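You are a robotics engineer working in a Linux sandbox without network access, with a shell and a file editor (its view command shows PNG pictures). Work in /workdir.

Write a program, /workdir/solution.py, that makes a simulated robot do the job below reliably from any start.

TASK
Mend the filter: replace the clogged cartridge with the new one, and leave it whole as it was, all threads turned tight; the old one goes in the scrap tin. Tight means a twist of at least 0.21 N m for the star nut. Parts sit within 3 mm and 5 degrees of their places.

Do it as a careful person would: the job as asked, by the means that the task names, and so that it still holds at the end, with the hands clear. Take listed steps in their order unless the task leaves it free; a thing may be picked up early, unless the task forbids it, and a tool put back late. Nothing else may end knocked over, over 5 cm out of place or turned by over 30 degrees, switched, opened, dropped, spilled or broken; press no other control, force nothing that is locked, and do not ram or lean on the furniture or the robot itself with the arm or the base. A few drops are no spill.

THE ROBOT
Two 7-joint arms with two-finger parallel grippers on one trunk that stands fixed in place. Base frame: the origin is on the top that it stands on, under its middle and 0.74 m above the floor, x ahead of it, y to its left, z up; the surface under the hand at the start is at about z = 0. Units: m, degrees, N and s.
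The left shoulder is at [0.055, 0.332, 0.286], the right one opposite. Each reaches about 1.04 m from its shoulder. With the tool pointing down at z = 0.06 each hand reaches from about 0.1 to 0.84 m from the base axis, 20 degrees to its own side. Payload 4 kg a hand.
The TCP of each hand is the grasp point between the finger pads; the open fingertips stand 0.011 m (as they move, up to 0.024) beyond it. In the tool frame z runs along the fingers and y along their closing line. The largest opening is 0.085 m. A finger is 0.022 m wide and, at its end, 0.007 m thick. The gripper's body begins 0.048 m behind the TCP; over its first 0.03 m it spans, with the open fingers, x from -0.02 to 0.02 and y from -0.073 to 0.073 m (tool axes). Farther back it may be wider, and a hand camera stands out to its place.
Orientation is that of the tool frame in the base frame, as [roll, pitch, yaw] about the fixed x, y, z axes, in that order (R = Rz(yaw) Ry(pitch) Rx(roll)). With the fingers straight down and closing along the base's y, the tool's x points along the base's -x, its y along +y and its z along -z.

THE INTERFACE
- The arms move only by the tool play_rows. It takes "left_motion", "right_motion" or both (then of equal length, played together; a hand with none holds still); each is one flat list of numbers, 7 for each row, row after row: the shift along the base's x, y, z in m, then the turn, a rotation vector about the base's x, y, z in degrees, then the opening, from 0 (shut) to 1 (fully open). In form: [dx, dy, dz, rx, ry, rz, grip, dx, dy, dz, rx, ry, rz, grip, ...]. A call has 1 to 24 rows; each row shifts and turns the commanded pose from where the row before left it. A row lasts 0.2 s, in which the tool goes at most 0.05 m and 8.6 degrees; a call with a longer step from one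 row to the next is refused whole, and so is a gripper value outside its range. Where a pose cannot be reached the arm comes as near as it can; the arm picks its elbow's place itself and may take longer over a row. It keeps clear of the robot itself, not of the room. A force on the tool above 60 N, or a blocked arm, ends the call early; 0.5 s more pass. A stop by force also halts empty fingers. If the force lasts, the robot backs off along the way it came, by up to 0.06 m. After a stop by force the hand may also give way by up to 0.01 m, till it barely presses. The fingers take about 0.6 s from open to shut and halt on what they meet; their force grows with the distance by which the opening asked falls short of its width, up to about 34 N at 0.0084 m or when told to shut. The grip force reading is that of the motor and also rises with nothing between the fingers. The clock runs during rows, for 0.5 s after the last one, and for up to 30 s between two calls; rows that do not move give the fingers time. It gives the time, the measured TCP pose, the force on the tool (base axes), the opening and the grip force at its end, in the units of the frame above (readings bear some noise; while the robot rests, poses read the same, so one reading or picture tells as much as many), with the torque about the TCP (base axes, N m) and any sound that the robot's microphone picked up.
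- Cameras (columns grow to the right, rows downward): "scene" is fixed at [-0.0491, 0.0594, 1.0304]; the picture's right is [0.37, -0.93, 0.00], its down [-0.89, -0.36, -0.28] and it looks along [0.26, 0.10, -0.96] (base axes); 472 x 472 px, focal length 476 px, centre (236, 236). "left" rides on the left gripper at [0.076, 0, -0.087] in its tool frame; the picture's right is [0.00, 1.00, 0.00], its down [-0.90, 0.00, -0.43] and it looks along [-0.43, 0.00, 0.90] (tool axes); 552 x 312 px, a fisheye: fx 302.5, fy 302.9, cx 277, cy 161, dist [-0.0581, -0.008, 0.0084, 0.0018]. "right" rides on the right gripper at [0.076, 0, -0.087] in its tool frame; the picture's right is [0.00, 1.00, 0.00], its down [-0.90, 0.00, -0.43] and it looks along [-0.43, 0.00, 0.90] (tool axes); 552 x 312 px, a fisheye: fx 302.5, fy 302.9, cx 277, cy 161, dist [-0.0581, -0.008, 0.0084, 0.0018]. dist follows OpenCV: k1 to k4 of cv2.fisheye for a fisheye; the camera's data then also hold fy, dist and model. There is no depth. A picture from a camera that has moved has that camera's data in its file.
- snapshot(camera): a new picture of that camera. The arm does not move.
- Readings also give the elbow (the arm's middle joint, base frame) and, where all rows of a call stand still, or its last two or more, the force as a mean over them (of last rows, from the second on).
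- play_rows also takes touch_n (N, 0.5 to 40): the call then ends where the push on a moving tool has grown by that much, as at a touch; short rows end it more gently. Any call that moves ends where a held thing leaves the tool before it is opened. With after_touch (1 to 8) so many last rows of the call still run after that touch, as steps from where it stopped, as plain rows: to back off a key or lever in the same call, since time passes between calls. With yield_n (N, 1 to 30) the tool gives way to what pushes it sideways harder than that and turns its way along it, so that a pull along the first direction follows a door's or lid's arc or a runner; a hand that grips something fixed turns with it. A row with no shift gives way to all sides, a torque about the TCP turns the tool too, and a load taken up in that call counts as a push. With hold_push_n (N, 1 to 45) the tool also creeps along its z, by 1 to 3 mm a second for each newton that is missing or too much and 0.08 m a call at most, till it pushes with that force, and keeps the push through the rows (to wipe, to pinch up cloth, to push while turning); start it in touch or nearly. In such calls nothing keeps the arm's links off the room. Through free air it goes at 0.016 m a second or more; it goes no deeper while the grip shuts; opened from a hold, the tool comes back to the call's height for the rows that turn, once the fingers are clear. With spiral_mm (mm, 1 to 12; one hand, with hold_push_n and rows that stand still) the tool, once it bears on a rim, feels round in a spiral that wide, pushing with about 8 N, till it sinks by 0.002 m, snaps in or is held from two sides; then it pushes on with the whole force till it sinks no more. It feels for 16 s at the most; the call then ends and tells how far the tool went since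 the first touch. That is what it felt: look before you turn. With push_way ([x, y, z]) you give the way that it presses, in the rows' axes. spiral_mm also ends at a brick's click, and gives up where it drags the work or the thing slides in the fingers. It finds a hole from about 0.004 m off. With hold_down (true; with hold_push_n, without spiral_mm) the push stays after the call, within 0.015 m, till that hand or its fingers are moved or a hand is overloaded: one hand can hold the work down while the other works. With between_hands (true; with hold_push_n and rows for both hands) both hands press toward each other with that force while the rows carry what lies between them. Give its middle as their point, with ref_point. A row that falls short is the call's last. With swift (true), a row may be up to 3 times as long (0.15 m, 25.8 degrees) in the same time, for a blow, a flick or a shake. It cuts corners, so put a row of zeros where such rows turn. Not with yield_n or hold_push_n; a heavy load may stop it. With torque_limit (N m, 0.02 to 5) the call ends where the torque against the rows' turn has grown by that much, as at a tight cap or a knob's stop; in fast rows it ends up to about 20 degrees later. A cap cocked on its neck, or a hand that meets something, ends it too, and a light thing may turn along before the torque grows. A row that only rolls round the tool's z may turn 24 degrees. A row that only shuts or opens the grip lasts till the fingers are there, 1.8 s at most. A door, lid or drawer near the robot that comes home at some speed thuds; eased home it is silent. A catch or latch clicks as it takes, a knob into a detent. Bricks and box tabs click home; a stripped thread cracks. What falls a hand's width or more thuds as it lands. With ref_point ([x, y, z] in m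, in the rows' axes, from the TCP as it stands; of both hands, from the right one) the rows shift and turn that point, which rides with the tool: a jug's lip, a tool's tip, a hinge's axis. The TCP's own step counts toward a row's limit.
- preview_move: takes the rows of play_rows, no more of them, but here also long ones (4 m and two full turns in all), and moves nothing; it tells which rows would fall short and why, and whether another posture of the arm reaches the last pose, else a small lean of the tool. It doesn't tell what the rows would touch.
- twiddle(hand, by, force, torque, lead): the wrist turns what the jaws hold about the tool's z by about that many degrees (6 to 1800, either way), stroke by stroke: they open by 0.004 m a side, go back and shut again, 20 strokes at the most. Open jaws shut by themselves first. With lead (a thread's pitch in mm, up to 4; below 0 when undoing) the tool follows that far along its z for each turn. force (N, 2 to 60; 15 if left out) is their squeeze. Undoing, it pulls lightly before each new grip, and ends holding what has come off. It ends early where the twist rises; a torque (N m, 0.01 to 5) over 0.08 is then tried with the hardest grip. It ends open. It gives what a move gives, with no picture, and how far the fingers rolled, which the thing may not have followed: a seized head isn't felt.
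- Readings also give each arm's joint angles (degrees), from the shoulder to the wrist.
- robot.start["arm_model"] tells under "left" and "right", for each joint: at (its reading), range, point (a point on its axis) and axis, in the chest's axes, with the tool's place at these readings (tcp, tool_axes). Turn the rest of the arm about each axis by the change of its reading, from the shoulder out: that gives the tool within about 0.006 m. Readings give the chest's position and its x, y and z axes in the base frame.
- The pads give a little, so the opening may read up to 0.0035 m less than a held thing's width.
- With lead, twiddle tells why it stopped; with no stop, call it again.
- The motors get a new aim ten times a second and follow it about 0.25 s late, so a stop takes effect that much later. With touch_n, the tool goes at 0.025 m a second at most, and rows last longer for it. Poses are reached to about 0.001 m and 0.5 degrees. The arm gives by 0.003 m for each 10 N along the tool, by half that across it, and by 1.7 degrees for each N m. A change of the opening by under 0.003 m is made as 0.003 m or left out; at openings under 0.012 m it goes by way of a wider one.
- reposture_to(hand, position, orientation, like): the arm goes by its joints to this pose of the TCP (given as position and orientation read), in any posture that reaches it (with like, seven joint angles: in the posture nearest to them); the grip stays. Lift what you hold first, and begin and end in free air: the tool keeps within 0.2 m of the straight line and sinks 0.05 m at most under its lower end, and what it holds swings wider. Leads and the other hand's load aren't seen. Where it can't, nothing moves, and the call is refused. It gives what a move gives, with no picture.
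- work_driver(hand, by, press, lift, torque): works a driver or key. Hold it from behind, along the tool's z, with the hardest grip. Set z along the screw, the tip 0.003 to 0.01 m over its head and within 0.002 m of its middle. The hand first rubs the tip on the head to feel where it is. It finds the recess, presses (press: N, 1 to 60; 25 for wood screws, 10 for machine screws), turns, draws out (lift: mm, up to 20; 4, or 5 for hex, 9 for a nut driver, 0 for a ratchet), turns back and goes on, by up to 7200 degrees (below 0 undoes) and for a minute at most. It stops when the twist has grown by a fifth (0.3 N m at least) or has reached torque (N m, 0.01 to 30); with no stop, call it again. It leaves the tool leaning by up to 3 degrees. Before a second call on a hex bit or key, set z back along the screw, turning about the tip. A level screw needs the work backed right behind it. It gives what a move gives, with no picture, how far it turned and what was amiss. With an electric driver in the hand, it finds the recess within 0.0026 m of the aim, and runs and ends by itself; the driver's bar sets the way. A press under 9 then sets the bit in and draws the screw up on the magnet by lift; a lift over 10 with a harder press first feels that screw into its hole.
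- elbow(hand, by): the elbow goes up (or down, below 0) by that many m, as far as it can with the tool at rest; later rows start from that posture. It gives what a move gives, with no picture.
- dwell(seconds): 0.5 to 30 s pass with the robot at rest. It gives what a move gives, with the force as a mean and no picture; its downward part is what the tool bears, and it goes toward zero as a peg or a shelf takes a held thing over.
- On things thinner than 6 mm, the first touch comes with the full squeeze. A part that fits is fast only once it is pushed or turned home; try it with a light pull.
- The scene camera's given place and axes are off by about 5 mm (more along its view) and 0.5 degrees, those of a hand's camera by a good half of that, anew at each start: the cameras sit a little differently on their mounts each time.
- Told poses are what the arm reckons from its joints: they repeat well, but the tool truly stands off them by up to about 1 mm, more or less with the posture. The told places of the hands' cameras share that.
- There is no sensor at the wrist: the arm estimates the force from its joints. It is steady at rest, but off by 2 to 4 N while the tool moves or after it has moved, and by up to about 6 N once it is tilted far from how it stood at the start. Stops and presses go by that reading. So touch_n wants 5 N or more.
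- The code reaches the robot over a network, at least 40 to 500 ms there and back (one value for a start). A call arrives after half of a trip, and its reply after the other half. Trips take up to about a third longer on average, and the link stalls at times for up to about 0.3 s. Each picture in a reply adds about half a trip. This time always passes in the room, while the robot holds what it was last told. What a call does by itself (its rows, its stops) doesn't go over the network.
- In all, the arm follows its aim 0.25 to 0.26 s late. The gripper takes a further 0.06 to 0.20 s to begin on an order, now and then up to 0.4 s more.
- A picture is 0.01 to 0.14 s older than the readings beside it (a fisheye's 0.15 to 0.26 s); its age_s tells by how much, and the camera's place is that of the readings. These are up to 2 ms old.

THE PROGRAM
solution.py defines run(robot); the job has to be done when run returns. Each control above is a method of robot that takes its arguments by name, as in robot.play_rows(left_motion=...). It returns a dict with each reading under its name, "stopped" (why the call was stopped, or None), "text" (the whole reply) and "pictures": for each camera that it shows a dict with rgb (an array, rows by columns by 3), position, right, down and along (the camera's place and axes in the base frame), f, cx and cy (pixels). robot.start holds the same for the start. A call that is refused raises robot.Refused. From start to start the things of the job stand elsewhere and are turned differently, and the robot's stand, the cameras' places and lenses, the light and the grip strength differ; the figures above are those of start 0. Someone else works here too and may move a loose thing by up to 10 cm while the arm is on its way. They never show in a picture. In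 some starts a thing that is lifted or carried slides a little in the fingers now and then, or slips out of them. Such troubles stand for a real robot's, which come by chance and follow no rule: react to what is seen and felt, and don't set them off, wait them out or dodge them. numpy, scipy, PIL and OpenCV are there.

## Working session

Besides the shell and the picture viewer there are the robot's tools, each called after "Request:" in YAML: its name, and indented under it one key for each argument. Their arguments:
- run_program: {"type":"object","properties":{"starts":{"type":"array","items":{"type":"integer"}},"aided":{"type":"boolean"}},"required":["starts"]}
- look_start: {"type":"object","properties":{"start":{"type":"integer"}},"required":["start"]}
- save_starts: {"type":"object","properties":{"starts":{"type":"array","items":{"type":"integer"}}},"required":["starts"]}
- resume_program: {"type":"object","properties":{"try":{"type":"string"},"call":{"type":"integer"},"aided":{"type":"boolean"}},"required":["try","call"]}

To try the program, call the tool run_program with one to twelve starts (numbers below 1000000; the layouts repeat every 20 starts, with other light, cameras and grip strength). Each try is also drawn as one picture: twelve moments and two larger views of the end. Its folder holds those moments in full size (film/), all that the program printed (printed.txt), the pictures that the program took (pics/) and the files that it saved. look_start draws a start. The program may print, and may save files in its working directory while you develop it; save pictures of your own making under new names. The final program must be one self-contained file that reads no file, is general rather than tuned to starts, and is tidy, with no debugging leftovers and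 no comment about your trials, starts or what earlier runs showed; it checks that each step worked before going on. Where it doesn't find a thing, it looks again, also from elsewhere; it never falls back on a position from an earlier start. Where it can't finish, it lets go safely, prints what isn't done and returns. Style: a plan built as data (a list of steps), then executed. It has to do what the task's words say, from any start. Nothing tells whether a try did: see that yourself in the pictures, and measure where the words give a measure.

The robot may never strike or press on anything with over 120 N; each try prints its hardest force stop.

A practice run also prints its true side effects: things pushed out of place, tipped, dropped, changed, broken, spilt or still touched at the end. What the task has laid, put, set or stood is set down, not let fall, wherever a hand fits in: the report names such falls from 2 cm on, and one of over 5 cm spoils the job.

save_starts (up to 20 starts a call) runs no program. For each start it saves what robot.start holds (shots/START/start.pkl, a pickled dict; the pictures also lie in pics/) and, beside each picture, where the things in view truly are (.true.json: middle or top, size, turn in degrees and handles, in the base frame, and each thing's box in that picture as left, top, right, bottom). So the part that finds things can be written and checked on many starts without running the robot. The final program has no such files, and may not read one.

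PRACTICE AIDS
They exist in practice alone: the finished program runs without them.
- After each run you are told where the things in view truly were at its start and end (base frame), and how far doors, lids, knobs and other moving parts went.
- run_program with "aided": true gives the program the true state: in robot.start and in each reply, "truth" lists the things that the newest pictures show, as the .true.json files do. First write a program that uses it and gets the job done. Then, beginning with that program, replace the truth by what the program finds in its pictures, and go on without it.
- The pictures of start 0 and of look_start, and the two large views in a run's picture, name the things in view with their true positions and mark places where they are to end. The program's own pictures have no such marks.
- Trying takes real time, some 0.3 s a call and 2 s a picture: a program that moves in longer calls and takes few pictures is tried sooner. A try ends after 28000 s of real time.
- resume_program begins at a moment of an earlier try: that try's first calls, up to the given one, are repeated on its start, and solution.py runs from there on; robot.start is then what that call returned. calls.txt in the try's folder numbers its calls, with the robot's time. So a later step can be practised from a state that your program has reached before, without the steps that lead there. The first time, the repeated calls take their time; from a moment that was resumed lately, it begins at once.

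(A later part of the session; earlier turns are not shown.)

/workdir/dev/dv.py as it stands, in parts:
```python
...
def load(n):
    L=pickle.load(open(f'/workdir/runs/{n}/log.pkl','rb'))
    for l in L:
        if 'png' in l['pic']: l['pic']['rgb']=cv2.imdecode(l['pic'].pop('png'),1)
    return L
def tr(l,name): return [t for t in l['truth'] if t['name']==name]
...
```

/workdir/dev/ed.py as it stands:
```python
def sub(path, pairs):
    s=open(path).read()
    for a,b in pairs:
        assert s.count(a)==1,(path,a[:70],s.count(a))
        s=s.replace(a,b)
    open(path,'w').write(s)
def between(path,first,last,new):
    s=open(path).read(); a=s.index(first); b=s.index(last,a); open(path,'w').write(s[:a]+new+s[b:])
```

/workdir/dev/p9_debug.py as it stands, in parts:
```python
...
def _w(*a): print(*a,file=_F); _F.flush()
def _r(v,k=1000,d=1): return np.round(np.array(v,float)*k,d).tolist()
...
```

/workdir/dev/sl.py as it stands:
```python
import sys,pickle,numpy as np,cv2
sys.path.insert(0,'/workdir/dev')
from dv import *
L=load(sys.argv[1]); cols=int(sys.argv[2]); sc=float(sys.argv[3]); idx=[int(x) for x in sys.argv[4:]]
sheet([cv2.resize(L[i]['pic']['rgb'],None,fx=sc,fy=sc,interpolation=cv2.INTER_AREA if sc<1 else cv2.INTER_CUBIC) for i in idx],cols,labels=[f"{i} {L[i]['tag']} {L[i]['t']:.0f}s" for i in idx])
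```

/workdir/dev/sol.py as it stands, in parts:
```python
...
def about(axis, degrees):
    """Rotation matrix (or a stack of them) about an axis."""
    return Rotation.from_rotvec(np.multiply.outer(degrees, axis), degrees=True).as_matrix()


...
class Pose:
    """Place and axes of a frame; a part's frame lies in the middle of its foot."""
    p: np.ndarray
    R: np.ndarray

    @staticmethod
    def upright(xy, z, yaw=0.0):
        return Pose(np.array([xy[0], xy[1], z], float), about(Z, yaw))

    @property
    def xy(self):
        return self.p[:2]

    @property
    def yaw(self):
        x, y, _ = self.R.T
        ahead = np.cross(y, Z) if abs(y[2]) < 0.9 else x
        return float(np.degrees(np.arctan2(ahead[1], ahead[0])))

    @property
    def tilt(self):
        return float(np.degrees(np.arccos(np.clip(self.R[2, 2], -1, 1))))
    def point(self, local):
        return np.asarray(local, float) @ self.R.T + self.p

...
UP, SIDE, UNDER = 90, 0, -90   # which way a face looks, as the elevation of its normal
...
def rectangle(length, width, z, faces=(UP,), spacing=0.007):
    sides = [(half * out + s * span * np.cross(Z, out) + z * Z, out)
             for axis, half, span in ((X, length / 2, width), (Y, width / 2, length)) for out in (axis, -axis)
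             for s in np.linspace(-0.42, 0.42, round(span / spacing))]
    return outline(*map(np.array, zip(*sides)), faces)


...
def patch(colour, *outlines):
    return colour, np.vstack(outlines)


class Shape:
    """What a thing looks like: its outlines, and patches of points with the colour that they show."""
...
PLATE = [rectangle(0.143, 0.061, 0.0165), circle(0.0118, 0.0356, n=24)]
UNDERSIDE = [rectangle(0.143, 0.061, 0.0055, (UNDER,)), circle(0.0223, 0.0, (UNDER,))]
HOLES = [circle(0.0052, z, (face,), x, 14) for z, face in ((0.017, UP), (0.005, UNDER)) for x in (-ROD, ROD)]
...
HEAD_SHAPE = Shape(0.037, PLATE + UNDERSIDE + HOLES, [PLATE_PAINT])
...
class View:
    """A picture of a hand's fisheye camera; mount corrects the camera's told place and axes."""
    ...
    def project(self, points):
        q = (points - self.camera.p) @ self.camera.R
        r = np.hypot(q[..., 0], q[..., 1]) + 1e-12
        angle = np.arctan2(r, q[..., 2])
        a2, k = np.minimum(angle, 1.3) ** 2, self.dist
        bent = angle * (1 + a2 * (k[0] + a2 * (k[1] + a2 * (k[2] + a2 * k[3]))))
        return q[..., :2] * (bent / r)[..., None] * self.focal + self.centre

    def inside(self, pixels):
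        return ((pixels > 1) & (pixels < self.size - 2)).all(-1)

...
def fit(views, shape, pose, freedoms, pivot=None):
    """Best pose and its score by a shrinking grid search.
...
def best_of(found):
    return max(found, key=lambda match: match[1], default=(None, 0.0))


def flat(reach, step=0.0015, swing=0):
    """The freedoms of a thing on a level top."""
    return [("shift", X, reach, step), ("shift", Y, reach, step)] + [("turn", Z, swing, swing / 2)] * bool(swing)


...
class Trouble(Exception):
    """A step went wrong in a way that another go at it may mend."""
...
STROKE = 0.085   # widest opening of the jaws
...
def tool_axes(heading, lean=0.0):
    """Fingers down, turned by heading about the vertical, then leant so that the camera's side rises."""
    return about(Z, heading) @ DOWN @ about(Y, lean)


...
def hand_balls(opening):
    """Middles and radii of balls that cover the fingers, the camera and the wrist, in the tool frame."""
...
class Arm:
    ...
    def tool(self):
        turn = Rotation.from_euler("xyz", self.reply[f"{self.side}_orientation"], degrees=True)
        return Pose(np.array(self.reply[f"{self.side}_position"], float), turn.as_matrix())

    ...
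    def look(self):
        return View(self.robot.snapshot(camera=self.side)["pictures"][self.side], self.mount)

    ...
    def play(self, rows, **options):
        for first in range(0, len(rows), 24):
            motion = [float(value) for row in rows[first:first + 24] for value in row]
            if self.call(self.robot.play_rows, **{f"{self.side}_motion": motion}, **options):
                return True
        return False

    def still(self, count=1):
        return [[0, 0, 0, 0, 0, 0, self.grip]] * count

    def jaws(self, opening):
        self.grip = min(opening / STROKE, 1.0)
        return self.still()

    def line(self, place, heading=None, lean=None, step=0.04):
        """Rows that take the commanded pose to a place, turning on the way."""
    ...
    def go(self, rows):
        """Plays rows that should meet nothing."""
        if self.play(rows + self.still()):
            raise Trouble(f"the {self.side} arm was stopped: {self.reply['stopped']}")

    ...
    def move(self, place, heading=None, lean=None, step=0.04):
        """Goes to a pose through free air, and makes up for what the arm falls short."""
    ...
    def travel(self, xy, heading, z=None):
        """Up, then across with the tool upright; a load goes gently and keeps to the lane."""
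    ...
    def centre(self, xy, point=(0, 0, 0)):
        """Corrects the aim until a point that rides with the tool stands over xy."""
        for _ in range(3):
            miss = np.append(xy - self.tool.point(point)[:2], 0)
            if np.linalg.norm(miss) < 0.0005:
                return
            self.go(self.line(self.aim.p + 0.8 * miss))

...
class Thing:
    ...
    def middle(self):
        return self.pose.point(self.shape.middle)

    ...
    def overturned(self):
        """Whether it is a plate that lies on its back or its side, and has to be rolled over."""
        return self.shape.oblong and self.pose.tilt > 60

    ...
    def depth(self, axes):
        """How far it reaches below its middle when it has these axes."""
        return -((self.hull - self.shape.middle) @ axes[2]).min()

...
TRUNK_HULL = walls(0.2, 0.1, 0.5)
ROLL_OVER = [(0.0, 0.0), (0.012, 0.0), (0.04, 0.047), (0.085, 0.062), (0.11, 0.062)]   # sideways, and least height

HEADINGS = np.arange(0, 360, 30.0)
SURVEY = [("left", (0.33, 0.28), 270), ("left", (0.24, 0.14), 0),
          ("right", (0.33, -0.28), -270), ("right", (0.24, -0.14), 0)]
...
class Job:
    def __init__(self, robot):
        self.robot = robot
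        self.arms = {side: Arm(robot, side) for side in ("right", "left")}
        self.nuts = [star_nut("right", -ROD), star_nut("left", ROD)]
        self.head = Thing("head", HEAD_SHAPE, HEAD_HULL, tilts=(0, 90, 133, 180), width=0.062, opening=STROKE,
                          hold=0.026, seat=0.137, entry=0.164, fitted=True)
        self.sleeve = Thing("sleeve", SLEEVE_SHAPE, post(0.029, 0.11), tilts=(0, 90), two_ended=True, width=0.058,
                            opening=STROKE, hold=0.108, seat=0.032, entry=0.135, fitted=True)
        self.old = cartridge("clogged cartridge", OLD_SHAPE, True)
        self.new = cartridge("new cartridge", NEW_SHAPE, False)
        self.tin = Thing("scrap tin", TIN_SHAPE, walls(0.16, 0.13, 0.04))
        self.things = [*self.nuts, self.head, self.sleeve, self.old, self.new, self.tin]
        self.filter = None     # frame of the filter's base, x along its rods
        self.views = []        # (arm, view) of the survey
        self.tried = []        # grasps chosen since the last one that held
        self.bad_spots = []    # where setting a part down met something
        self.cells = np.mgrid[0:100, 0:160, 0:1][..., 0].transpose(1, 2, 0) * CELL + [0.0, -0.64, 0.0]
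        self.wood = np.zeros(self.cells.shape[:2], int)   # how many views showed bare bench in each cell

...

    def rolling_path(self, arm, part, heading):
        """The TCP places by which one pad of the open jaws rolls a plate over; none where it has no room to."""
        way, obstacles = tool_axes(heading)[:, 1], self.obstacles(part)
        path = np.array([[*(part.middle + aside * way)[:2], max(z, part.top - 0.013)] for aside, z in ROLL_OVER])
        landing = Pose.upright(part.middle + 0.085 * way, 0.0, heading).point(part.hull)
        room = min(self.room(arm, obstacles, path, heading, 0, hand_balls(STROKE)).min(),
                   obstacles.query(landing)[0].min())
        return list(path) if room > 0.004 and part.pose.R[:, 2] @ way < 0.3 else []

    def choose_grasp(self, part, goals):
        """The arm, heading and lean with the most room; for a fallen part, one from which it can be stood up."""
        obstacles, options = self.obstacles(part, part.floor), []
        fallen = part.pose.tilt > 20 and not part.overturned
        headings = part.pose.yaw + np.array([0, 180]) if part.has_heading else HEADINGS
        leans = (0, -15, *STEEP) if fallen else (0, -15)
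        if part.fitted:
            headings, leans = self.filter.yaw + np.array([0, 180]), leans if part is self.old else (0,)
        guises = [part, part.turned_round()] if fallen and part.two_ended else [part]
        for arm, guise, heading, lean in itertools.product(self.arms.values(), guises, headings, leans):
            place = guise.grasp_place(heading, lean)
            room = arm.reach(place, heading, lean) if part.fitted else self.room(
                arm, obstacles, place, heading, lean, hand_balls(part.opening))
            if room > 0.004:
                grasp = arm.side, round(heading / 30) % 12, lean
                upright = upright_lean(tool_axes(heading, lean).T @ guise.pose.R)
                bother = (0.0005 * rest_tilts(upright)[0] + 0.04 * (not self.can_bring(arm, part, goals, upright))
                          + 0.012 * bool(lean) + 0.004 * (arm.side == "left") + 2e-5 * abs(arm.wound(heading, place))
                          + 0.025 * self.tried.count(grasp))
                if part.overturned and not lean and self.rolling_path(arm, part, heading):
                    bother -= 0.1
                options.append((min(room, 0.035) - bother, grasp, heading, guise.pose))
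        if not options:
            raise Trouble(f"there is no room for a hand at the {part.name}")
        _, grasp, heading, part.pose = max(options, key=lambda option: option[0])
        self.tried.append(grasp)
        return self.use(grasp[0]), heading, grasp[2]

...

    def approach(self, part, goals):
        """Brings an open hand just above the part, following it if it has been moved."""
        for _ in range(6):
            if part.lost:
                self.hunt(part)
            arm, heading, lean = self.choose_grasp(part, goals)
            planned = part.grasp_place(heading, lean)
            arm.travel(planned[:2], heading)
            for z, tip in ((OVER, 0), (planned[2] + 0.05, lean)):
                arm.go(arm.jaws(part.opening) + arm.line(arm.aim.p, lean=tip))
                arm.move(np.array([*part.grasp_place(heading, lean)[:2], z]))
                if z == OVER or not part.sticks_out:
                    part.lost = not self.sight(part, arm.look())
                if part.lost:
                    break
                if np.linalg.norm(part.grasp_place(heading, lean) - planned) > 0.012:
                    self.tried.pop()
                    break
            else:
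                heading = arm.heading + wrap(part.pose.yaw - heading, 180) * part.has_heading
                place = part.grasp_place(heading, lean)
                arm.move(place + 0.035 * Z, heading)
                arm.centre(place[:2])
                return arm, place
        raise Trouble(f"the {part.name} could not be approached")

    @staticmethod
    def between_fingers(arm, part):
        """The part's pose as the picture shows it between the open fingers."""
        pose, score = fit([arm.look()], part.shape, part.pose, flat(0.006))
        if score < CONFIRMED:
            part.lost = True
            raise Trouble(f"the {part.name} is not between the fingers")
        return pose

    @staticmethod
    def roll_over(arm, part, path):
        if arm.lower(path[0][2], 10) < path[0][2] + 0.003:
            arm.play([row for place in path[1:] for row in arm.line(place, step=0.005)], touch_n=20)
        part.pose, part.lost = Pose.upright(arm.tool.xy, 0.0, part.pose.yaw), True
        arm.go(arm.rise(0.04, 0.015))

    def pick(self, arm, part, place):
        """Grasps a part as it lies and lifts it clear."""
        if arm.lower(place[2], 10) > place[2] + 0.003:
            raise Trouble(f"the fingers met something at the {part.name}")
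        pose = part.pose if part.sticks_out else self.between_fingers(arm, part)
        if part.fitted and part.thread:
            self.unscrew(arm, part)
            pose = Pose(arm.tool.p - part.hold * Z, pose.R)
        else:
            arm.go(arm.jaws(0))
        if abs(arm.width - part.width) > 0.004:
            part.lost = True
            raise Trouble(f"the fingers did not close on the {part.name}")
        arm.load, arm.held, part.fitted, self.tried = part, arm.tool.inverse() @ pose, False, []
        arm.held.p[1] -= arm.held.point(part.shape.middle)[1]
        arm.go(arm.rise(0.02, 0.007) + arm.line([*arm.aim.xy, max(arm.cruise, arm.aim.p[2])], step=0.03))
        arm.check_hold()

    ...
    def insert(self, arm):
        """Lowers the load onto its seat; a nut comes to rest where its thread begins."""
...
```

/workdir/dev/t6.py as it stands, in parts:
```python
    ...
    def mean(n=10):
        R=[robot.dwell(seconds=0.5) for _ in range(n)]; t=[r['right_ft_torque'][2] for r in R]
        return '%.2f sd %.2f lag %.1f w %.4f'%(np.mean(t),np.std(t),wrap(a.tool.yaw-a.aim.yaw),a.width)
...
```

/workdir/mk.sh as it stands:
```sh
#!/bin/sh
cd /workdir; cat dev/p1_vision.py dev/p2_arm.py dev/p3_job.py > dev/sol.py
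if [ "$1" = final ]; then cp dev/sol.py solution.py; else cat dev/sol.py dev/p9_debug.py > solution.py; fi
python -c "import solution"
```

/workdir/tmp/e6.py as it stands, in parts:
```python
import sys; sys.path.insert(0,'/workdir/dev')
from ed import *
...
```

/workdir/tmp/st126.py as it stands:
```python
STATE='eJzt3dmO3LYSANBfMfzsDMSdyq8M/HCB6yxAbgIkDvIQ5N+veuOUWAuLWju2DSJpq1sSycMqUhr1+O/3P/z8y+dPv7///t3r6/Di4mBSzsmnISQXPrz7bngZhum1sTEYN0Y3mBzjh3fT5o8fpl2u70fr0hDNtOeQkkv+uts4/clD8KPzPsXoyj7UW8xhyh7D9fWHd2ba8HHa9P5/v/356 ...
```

```bash
cd /workdir; d=$(ls -d runs/* | tail -1); echo $d; cut -c1-220 $d/log.txt
```

```text
runs/031_start126
free_hands [] #0 0s
take ['head'] #3 539s
hunt ['head'] #3 539s
  examine[6] [503.0, -510.0, 19.0] 0.78 [503.0, -512.0, 19.0] err [-0.0, -1.0, -0.0] tilt 180/180 yaw -0.0
  grasp right 65 0
  sight[7] head 1 [0.82] 0.82 [503.0, -513.0, 19.0] err [-0.0, -2.0, -0.0] tilt 180/180 yaw 0.2
roll_over ['right'] #42 638s
hunt ['head'] #44 642s
  examine[14] [504.0, -512.0, 18.0] 0.81 [503.0, -512.0, 19.0] err [-0.0, -1.0, -0.0] tilt 180/180 yaw -0.0
  grasp right 65 0
  sight[15] head 1 [0.82] 0.82 [503.0, -512.0, 19.0] err [-0.0, -1.0, -0.0] tilt 180/180 yaw 0.2
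roll_over ['right'] #78 729s
hunt ['head'] #82 740s
  examine[22] [455.0, -490.0, 22.0] 0.67 [454.0, -489.0, 22.0] err [1.0, -1.0, 2.0] tilt 136/133 yaw 0.2
  grasp right 65 0
  sight[23] head 1 [0.67] 0.67 [454.0, -490.0, 22.0] err [1.0, -2.0, 2.0] tilt 136/133 yaw 0.4
roll_over ['right'] #116 825s
hunt ['head'] #119 834s
  examine[30] [403.0, -466.0, 22.0] 0.62 [404.0, -466.0, 22.0] err [1.0, -2.0, 2.0] tilt 136/133 yaw -0.6
  grasp right 64 0
  sight[31] head 1 [0.65] 0.65 [404.0, -467.0, 22.0] err [1.0, -3.0, 2.0] tilt 136/133 yaw 0.3
roll_over ['right'] #154 923s
hunt ['head'] #157 932s
  examine[38] [358.0, -445.0, 22.0] 0.57 [357.0, -445.0, 22.0] err [1.0, -2.0, 2.0] tilt 136/133 yaw -0.4
  grasp right 65 -15
  sight[39] head 1 [0.64] 0.64 [358.0, -445.0, 22.0] err [2.0, -2.0, 2.0] tilt 136/133 yaw 0.6
TROUBLE #196 1026s the fingers did not close on the head
     last: ('right', [354.0, -447.0, 39.0], [0.5, -0.2, 2.9], [-60.0, 38.0, -32.0, 129.0, 12.0, 21.0, -93.0], '', '')
free_hands [] #196 1026s
take ['head'] #199 1034s
hunt ['head'] #199 1034s
   #210 1069s reposture_to None None None [293.3, -476.0, 360.2] [-45.0, -5.0, -11.0, 101.0, -1.0, 83.0, -122.0]
  examine[46] [362.0, -446.0, 22.0] 0.56 [361.0, -445.0, 22.0] err [1.0, -1.0, 2.0] tilt 136/133 yaw -0.1
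  grasp right -114 0
  sight[47] head 1 [0.67] 0.67 [362.0, -445.0, 22.0] err [2.0, -1.0, 2.0] tilt 136/133 yaw -0.1
TROUBLE #237 1126s the fingers did not close on the head
     last: ('right', [358.0, -444.0, 45.0], [-2.0, -1.2, 20.6], [-37.0, 33.0, -21.0, 129.0, 29.0, 24.0, 58.0], '', '')
free_hands [] #237 1126s
take ['head'] #240 1133s
hunt ['head'] #240 1133s
  examine[54] [366.0, -447.0, 22.0] 0.55 [364.0, -446.0, 22.0] err [1.0, -1.0, 2.0] tilt 136/133 yaw 0.3
TROUBLE #295 1282s the head is nowhere to be seen
     last: ('left', [329.0, 250.0, 420.0], [1.1, -2.9, -1.0], [25.0, -5.0, 8.0, 90.0, 1.0, 94.0, 73.0], '', '')
free_hands [] #295 1282s
take ['head'] #295 1282s
hunt ['head'] #295 1282s
  examine[71] [365.0, -446.0, 22.0] 0.55 [364.0, -446.0, 22.0] err [1.0, -1.0, 2.0] tilt 136/133 yaw 0.4
  grasp right -114 0
  sight[72] head 1 [0.66] 0.66 [365.0, -446.0, 22.0] err [2.0, -1.0, 2.0] tilt 136/133 yaw 0.4
TROUBLE #332 1385s the fingers did not close on the head
     last: ('right', [362.0, -445.0, 45.0], [-2.9, 1.3, 20.8], [-67.0, 65.0, -79.0, 127.0, 74.0, 67.0, 13.0], '', '')
FAILED
END 332 calls 1385.2 s; cpu 168 elbow y,z 0.4021 0.4671 q1 137.4
```

```bash
cd /workdir; sed -n '244,250p;280,288p;318,324p' runs/031_start126/calls.txt | tr '\n' '|'; python dev/sl.py 031_start126 3 0.85 7 19 20 21 22 23
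```

```text
244 636.0 s play_rows|245 637.2 s play_rows|246 638.4 s play_rows|247 640.3 s play_rows|248 641.8 s play_rows|249 644.4 s play_rows|250 646.2 s play_rows|280 725.6 s play_rows|281 727.8 s play_rows|282 728.9 s play_rows|283 731.7 s play_rows|284 737.2 s play_rows|285 738.6 s play_rows|286 740.1 s play_rows|287 742.5 s play_rows|288 744.2 s play_rows|318 823.0 s play_rows|319 824.1 s play_rows|320 825.3 s play_rows|321 827.5 s play_rows|322 832.8 s play_rows|323 834.4 s play_rows|324 836.7 s play_rows|
```

View /workdir/tmp/m.png

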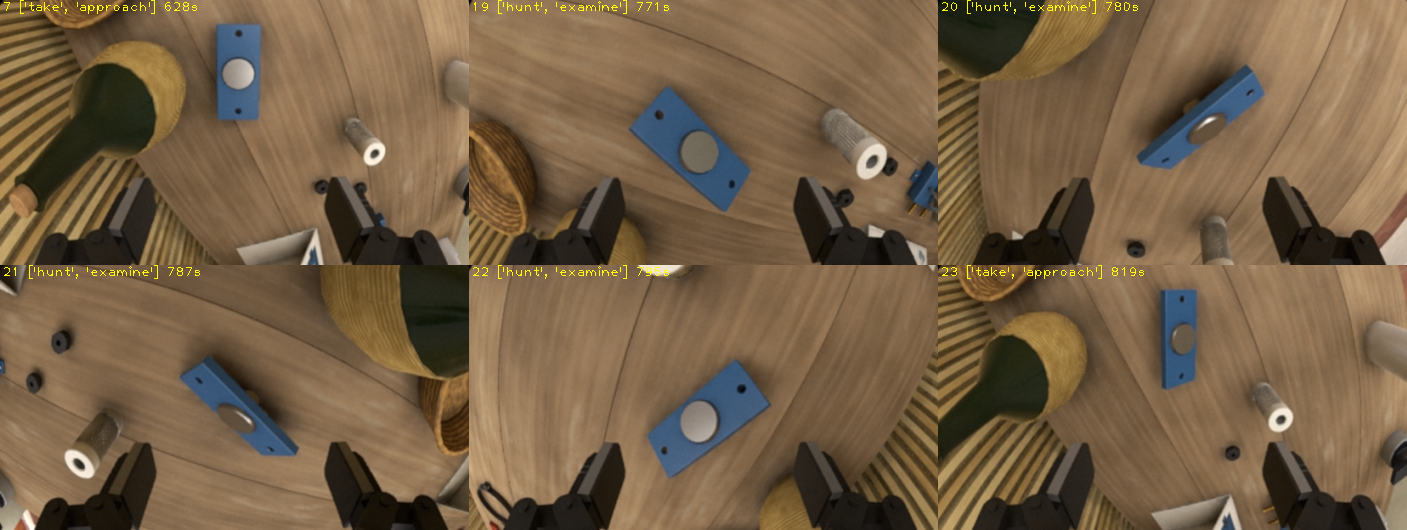

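```bash
cd /workdir; cat > dev/t9.py <<'E'


import json,zlib,base64
def _restore(j):
    s=json.loads(zlib.decompress(base64.b64decode(STATE))); j.filter=Pose(*map(np.array,s['filter'])); j.wood=np.array(s['wood'])
    for k,m in s['mount'].items(): j.arms[k].mount=np.array(m)
    for t,(p,R,f,l) in zip(j.things,s['things']): t.pose=Pose(np.array(p),np.array(R)); t.fitted=f; t.lost=l
def _run(robot):
    j=Job(robot); _restore(j); a=j.arms['right']; c=np.array([0.503,-0.511,0]); h=65; way=tool_axes(h)[:,1]
    def log(tag):
        a.look(); T=[t for t in _S['truth'] if t['name']=='filter head']
        _w(tag,'tcp',_r([(a.tool.p-c)@way,a.tool.p[2]],d=0),'w',a.width,'F',a.reply['right_contact_force'],[(_r([(np.array(t['centre'])-c)@way,t['centre'][2]],d=0),t['tilt'],t['yaw']) for t in T])
        return T and T[0]
    def to(s,z,**k):
        a.play(a.line(c+s*way+z*Z,step=0.005)+a.still(),**k); return log('to')
    a.go(a.jaws(STROKE)); a.travel(c[:2],h); a.move(c+0.06*Z); a.centre(c[:2])
    exec(SCRIPT,{**globals(),**locals()})
E
cat > tmp/s1.py <<'E'
SCRIPT='''
to(0,0.023)
for s,z in ((0.012,0.023),(0.02,0.031),(0.03,0.039),(0.04,0.044),(0.05,0.044),(0.06,0.044)): t=to(s,z)
s=(np.array(t['centre'])-c)@way
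to(s,0.052)
for w in (0.06,0.045,0.04,0.03,0):
    a.go(a.jaws(w)+a.still()); log('jaws')
to(s,0.06); to(s,0.068); to(s,0.055)
a.go(a.jaws(0.06)+a.still()); log('open'); a.go(a.jaws(STROKE)+a.still()); log('open')
to(s,0.06); to(s+0.03,0.06); to(s+0.04,0.06); to(s+0.05,0.06); to(s+0.06,0.06); to(s+0.06,0.15)
'''
E
cat dev/sol.py dev/p9_debug.py tmp/st126.py tmp/s1.py dev/t9.py > solution.py; python -c "import solution"
```

```text
(no output)
```

Request:
resume_program:
  try: "030_start126"
  call: 204
  aided: true

```text
start 126: the program ran to its end; ended at 604 s after 56 calls; force stops 0; side effects: none; picture: runs/032_start126/film.png
truly, at the start (base frame, m): new cartridge middle [0.357, -0.335, 0.049], turned 169.0 degrees; clear sleeve middle [0.36, 0.0, 0.087], turned -90.0 degrees; filter head middle [0.36, 0.0, 0.155], turned -90.0 degrees; star nut middle [0.36, 0.058, 0.163], turned -90.0 degrees; star nut middle [0.36, -0.058, 0.163], turned -90.0 degrees; clogged cartridge middle [0.36, 0.0, 0.087], turned -90.0 degrees; flt scrap top [0.344, 0.192, 0.004], turned -77.0 degrees; scrap tin middle [0.344, 0.192, 0.02], turned -77.0 degrees
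truly, at the end (base frame, m): new cartridge middle [0.357, -0.335, 0.049], turned 169.0 degrees; clear sleeve middle [0.36, 0.0, 0.087], turned -90.0 degrees; filter head middle [0.451, -0.486, 0.019], turned -117.0 degrees; star nut middle [0.446, -0.244, 0.009], turned -56.0 degrees; star nut middle [0.369, -0.195, 0.009], turned -29.0 degrees; clogged cartridge middle [0.36, 0.0, 0.087], turned -90.0 degrees; flt scrap top [0.344, 0.192, 0.004], turned -77.0 degrees; straw wine flask middle [0.642, -0.56, 0.158], turned 120.0 degrees; basket middle [0.62, -0.78, 0.036], turned 90.0 degrees; stave middle [0.266, -0.86, 0.061], turned -90.0 degrees
```

```bash
cd /workdir; d=$(ls -d runs/* | tail -1); echo $d; cut -c1-220 $d/log.txt
```

```text
runs/032_start126
to tcp [-2.0, 23.0] w 0.0852 F [-0.3, -1.3, -1.6] [([0.0, 19.0], 180, -115.0)]
to tcp [10.0, 24.0] w 0.0852 F [0.0, -1.1, -1.2] [([0.0, 19.0], 180, -115.0)]
to tcp [18.0, 32.0] w 0.0852 F [0.4, -2.2, -1.6] [([5.0, 20.0], 171, -115.0)]
to tcp [29.0, 39.0] w 0.0852 F [0.6, -1.3, -1.0] [([22.0, 20.0], 136, -117.0)]
to tcp [39.0, 45.0] w 0.0852 F [-0.1, -1.4, -1.1] [([22.0, 20.0], 136, -117.0)]
to tcp [48.0, 45.0] w 0.0852 F [0.7, -0.7, -0.6] [([27.0, 20.0], 136, -116.0)]
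to tcp [58.0, 45.0] w 0.0852 F [0.4, -0.9, -0.9] [([37.0, 20.0], 136, -115.0)]
to tcp [35.0, 53.0] w 0.0852 F [0.5, -1.7, -0.5] [([37.0, 20.0], 136, -115.0)]
jaws tcp [35.0, 53.0] w 0.0604 F [0.4, -1.7, -0.6] [([37.0, 20.0], 136, -115.0)]
jaws tcp [35.0, 53.0] w 0.0451 F [0.5, -1.7, -0.6] [([37.0, 20.0], 136, -115.0)]
jaws tcp [35.0, 53.0] w 0.0404 F [0.2, -1.7, -0.4] [([37.0, 20.0], 136, -115.0)]
jaws tcp [34.0, 57.0] w 0.0324 F [-0.4, -0.6, 7.4] [([38.0, 22.0], 132, -115.0)]
jaws tcp [35.0, 61.0] w 0.0288 F [-2.4, 0.1, 15.6] [([38.0, 24.0], 128, -115.0)]
to tcp [36.0, 66.0] w 0.0252 F [-2.5, 0.6, 9.1] [([37.0, 26.0], 120, -115.0)]
to tcp [35.0, 72.0] w 0.0168 F [-1.0, -1.3, 6.2] [([25.0, 31.0], 90, -115.0)]
to tcp [34.0, 71.0] w 0.0168 F [-6.7, 1.8, 30.9] [([25.0, 31.0], 90, -115.0)]
open tcp [34.0, 71.0] w 0.0604 F [0.5, -0.7, 0.2] [([25.0, 31.0], 90, -115.0)]
open tcp [34.0, 71.0] w 0.0852 F [0.5, -0.8, 0.3] [([25.0, 31.0], 90, -115.0)]
to tcp [35.0, 61.0] w 0.0852 F [0.2, -0.9, -0.1] [([25.0, 31.0], 90, -115.0)]
to tcp [65.0, 61.0] w 0.0852 F [1.3, -1.1, -0.4] [([25.0, 31.0], 90, -115.0)]
to tcp [75.0, 61.0] w 0.0852 F [0.6, -0.9, -1.1] [([28.0, 32.0], 83, -115.0)]
to tcp [85.0, 62.0] w 0.0852 F [0.3, 0.2, -0.9] [([43.0, 33.0], 58, -115.0)]
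to tcp [95.0, 61.0] w 0.0852 F [-0.2, -0.3, -1.3] [([49.0, 32.0], 47, -115.0)]
to tcp [95.0, 150.0] w 0.0852 F [-1.0, -1.3, -2.4] [([58.0, 19.0], 0, -117.0)]
END 56 calls 603.9 s; cpu 1 elbow y,z 0.338 0.5021 q1 59.1
```

```bash
cd /workdir; cat > tmp/e8.py <<'E'
import sys; sys.path.insert(0,'/workdir/dev')
from ed import *
J='dev/p3_job.py'
between(J,'ROLL_OVER = ','\nHEADINGS =','''
# How the jaws roll the head over, from each of its tilts on: sideways shift, height of the TCP and opening.
# One pad tips it off its back, a pinch stands it on its side, and the pad lays it down.
ROLL_OVER = {180: [(0.0, 0.023, STROKE), (0.012, 0.023, STROKE), (0.03, 0.04, STROKE)],
             136: [(0.022, 0.057, STROKE), (0.022, 0.057, 0.0), (0.022, 0.074, 0.0), (0.022, 0.074, STROKE)],
             90: [(0.012, 0.061, STROKE), (0.08, 0.061, STROKE), (0.08, 0.1, STROKE)]}
''')
between(J,'    def rolling_path','    def choose_grasp','''    def rolling_path(self, arm, part, heading):
        """The TCP places and openings that roll the head over; none where the hand or the head lacks room."""
        way, obstacles = tool_axes(heading)[:, 1], self.obstacles(part)
        asides, heights, openings = np.vstack([ROLL_OVER[tilt] for tilt in ROLL_OVER if tilt < part.pose.tilt + 22]).T
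        places = part.middle * [1, 1, 0] + np.outer(asides - asides[0], way) + np.outer(heights, Z)
        landing = Pose.upright(places[-1] - 0.035 * way, 0.0, heading).point(part.hull)
        room = min(self.room(arm, obstacles, places, heading, 0, hand_balls(STROKE)).min(),
                   obstacles.query(landing)[0].min())
        return list(zip(places, openings)) if room > 0.004 and part.pose.R[:, 2] @ way < 0.3 else []

''')
between(J,'    def roll_over','    def pick','''    def roll_over(arm, part, path):
        """Goes along the path until it ends or the hand meets something; the part is then looked for anew."""
        part.lost = True
        for place, opening in path:
            if arm.play(arm.line(place, step=0.005) + arm.jaws(opening), touch_n=25):
                raise Trouble(f"the fingers met something at the {part.name}")

''')
sub(J,[('tilts=(0, 90, 133, 180), width=0.062, opening=STROKE,','tilts=(0, *ROLL_OVER), width=0.062, opening=STROKE,'),
('''    @property
    def top(self):
        return self.middle[2] + self.depth(-self.pose.R)

''',''),('self.pose.tilt > 60','self.pose.tilt > 70')])
E
python tmp/e8.py; ./mk.sh
cat > tmp/e9.py <<'E'
import sys; sys.path.insert(0,'/workdir/dev')
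from dv import *
import sol
def mk(v):
    if v==0: return HEAD_SHAPE
    top=rectangle(0.143,0.061,0.0165,(UP,SIDE)); bot=rectangle(0.143,0.061,0.0055,(UNDER,SIDE))
    if v in(2,4):
        long=abs(bot[:,1])>0.03; bot[~long,9:]=bot[~long,6:9]
    paint=[rectangle(0.08,0.048,0.017,spacing=0.025),rectangle(0.08,0.054,0.005,(UNDER,),spacing=0.025),rectangle(0.143,0.061,0.011,(SIDE,),spacing=0.03)]
    return Shape(0.037,[top,bot,PLATE[1],UNDERSIDE[1]]+HOLES,[patch('blue',*paint[:3 if v<3 else 2])])
S=[mk(v) for v in range(5)]
def run(name,want):
    out=[]
    for n in name:
        for l in load(n):
            for t in tr(l,'filter head'):
                c=np.array(t['centre']); v=View(l['pic'],l['mount'])
                if t['tilt']!=want or not l['mount'].any() or not v.inside(v.project(c)) or np.linalg.norm(c[:2]-l['p'][:2])>0.12: continue
                if want==0 and (c[2]>0.1 and l['load']!='head' and l['tag'][-1] not in('approach','between_fingers') or l['load'] and l['load']!='head' or 'nut' in str(l['tag'])): continue
                if want in(136,90) and l['p'][2]<0.1: continue
                row=[]
                for s in S:
                    r=best_of([fit([v],s,Pose(c-R@s.middle,R),flat(0.004,0.002,2)) for R in [about(Z,t['yaw']+k)@about(X,want) for k in((0,180) if want%180 else(0,))]])
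                    row.append((r[1],1000*np.linalg.norm(r[0].point(s.middle)[:2]-c[:2])))
                out.append(row)
                if len(out)>60: break
    o=np.array(out); print(want,len(o),'score',o[...,0].mean(0),'p10',np.percentile(o[...,0],10,0),'err',o[...,1].mean(0))
run(['031_start126'],136); run(['031_start126'],180); run(['025_start73','025_start75','025_start77'],0)
E
ls -d runs/025*; python tmp/e9.py
```

```text
runs/025_start71
runs/025_start73
runs/025_start74
runs/025_start75
runs/025_start76
runs/025_start77
runs/025_start78
runs/025_start79
136 47 score [0.69 0.7  0.7  0.7  0.7 ] p10 [0.57 0.62 0.62 0.6  0.6 ] err [1.58 1.49 1.49 1.51 1.51]
180 13 score [0.81 0.81 0.81 0.81 0.81] p10 [0.77 0.76 0.76 0.76 0.76] err [1.29 1.29 1.29 1.29 1.29]
0 66 score [0.61 0.61 0.61 0.61 0.61] p10 [0.43 0.41 0.42 0.41 0.42] err [1.2  1.14 1.19 1.14 1.21]
```

```bash
cd /workdir; ls; ls dev tmp | head -150; wc -l dev/p*.py dev/sol_v4.py; cat mk.sh
```

```text
body.py
dev
lib0.py
lib1.py
mk.sh
pics
runs
shots
solution.py
start0
tmp
dev:
cal0.py
dv.py
ed.py
lg.sh
lh.sh
old_p2.py
old_p3.py
p1_vision.py
p2_arm.py
p3_job.py
p9_debug.py
ps.py
pv.py
sl.py
sol.py
sol_v1.py
sol_v4.py
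t1.py
t2.py
t3.py
t4.py
t5.py
t6.py
t7.py
t8.py
t9.py
v0.py
v1_p1.py
v1_p2.py
v1_p3.py
v2_p1.py
v2_p2.py
v2_p3.py
v3_p1_vision.py
v3_p2_arm.py
v3_p3_job.py
v4_p1_vision.py
v4_p2_arm.py
v4_p3_job.py

tmp:
a.py
a.txt
b.py
b.txt
c.py
c_030_start120.pkl
c_030_start121.pkl
c_030_start122.pkl
c_030_start123.pkl
c_030_start124.pkl
c_030_start125.pkl
c_030_start126.pkl
c_030_start127.pkl
c_030_start128.pkl
c_030_start129.pkl
e1.py
e2.py
e3.py
e4.py
e5.py
e6.py
e7.py
e8.py
e9.py
ev1.py
ev10.py
ev2.py
ev3.py
ev4.py
ev5.py
ev6.py
ev7.py
ev8.py
ev9.py
f_cle.pkl
f_clo.pkl
f_new.pkl
fall.py
hand.py
hold.py
lay.py
m.png
mont.py
n.png
o1.txt
o2.txt
ov.py
s1.py
scenes0.png
scenes1.png
showlog.py
srch.py
st126.py
   335 dev/p1_vision.py
   313 dev/p2_arm.py
   733 dev/p3_job.py
    73 dev/p9_debug.py
    10 dev/ps.py
    27 dev/pv.py
  1329 dev/sol_v4.py
  2820 total
#!/bin/sh
cd /workdir; cat dev/p1_vision.py dev/p2_arm.py dev/p3_job.py > dev/sol.py
if [ "$1" = final ]; then cp dev/sol.py solution.py; else cat dev/sol.py dev/p9_debug.py > solution.py; fi
python -c "import solution"
```

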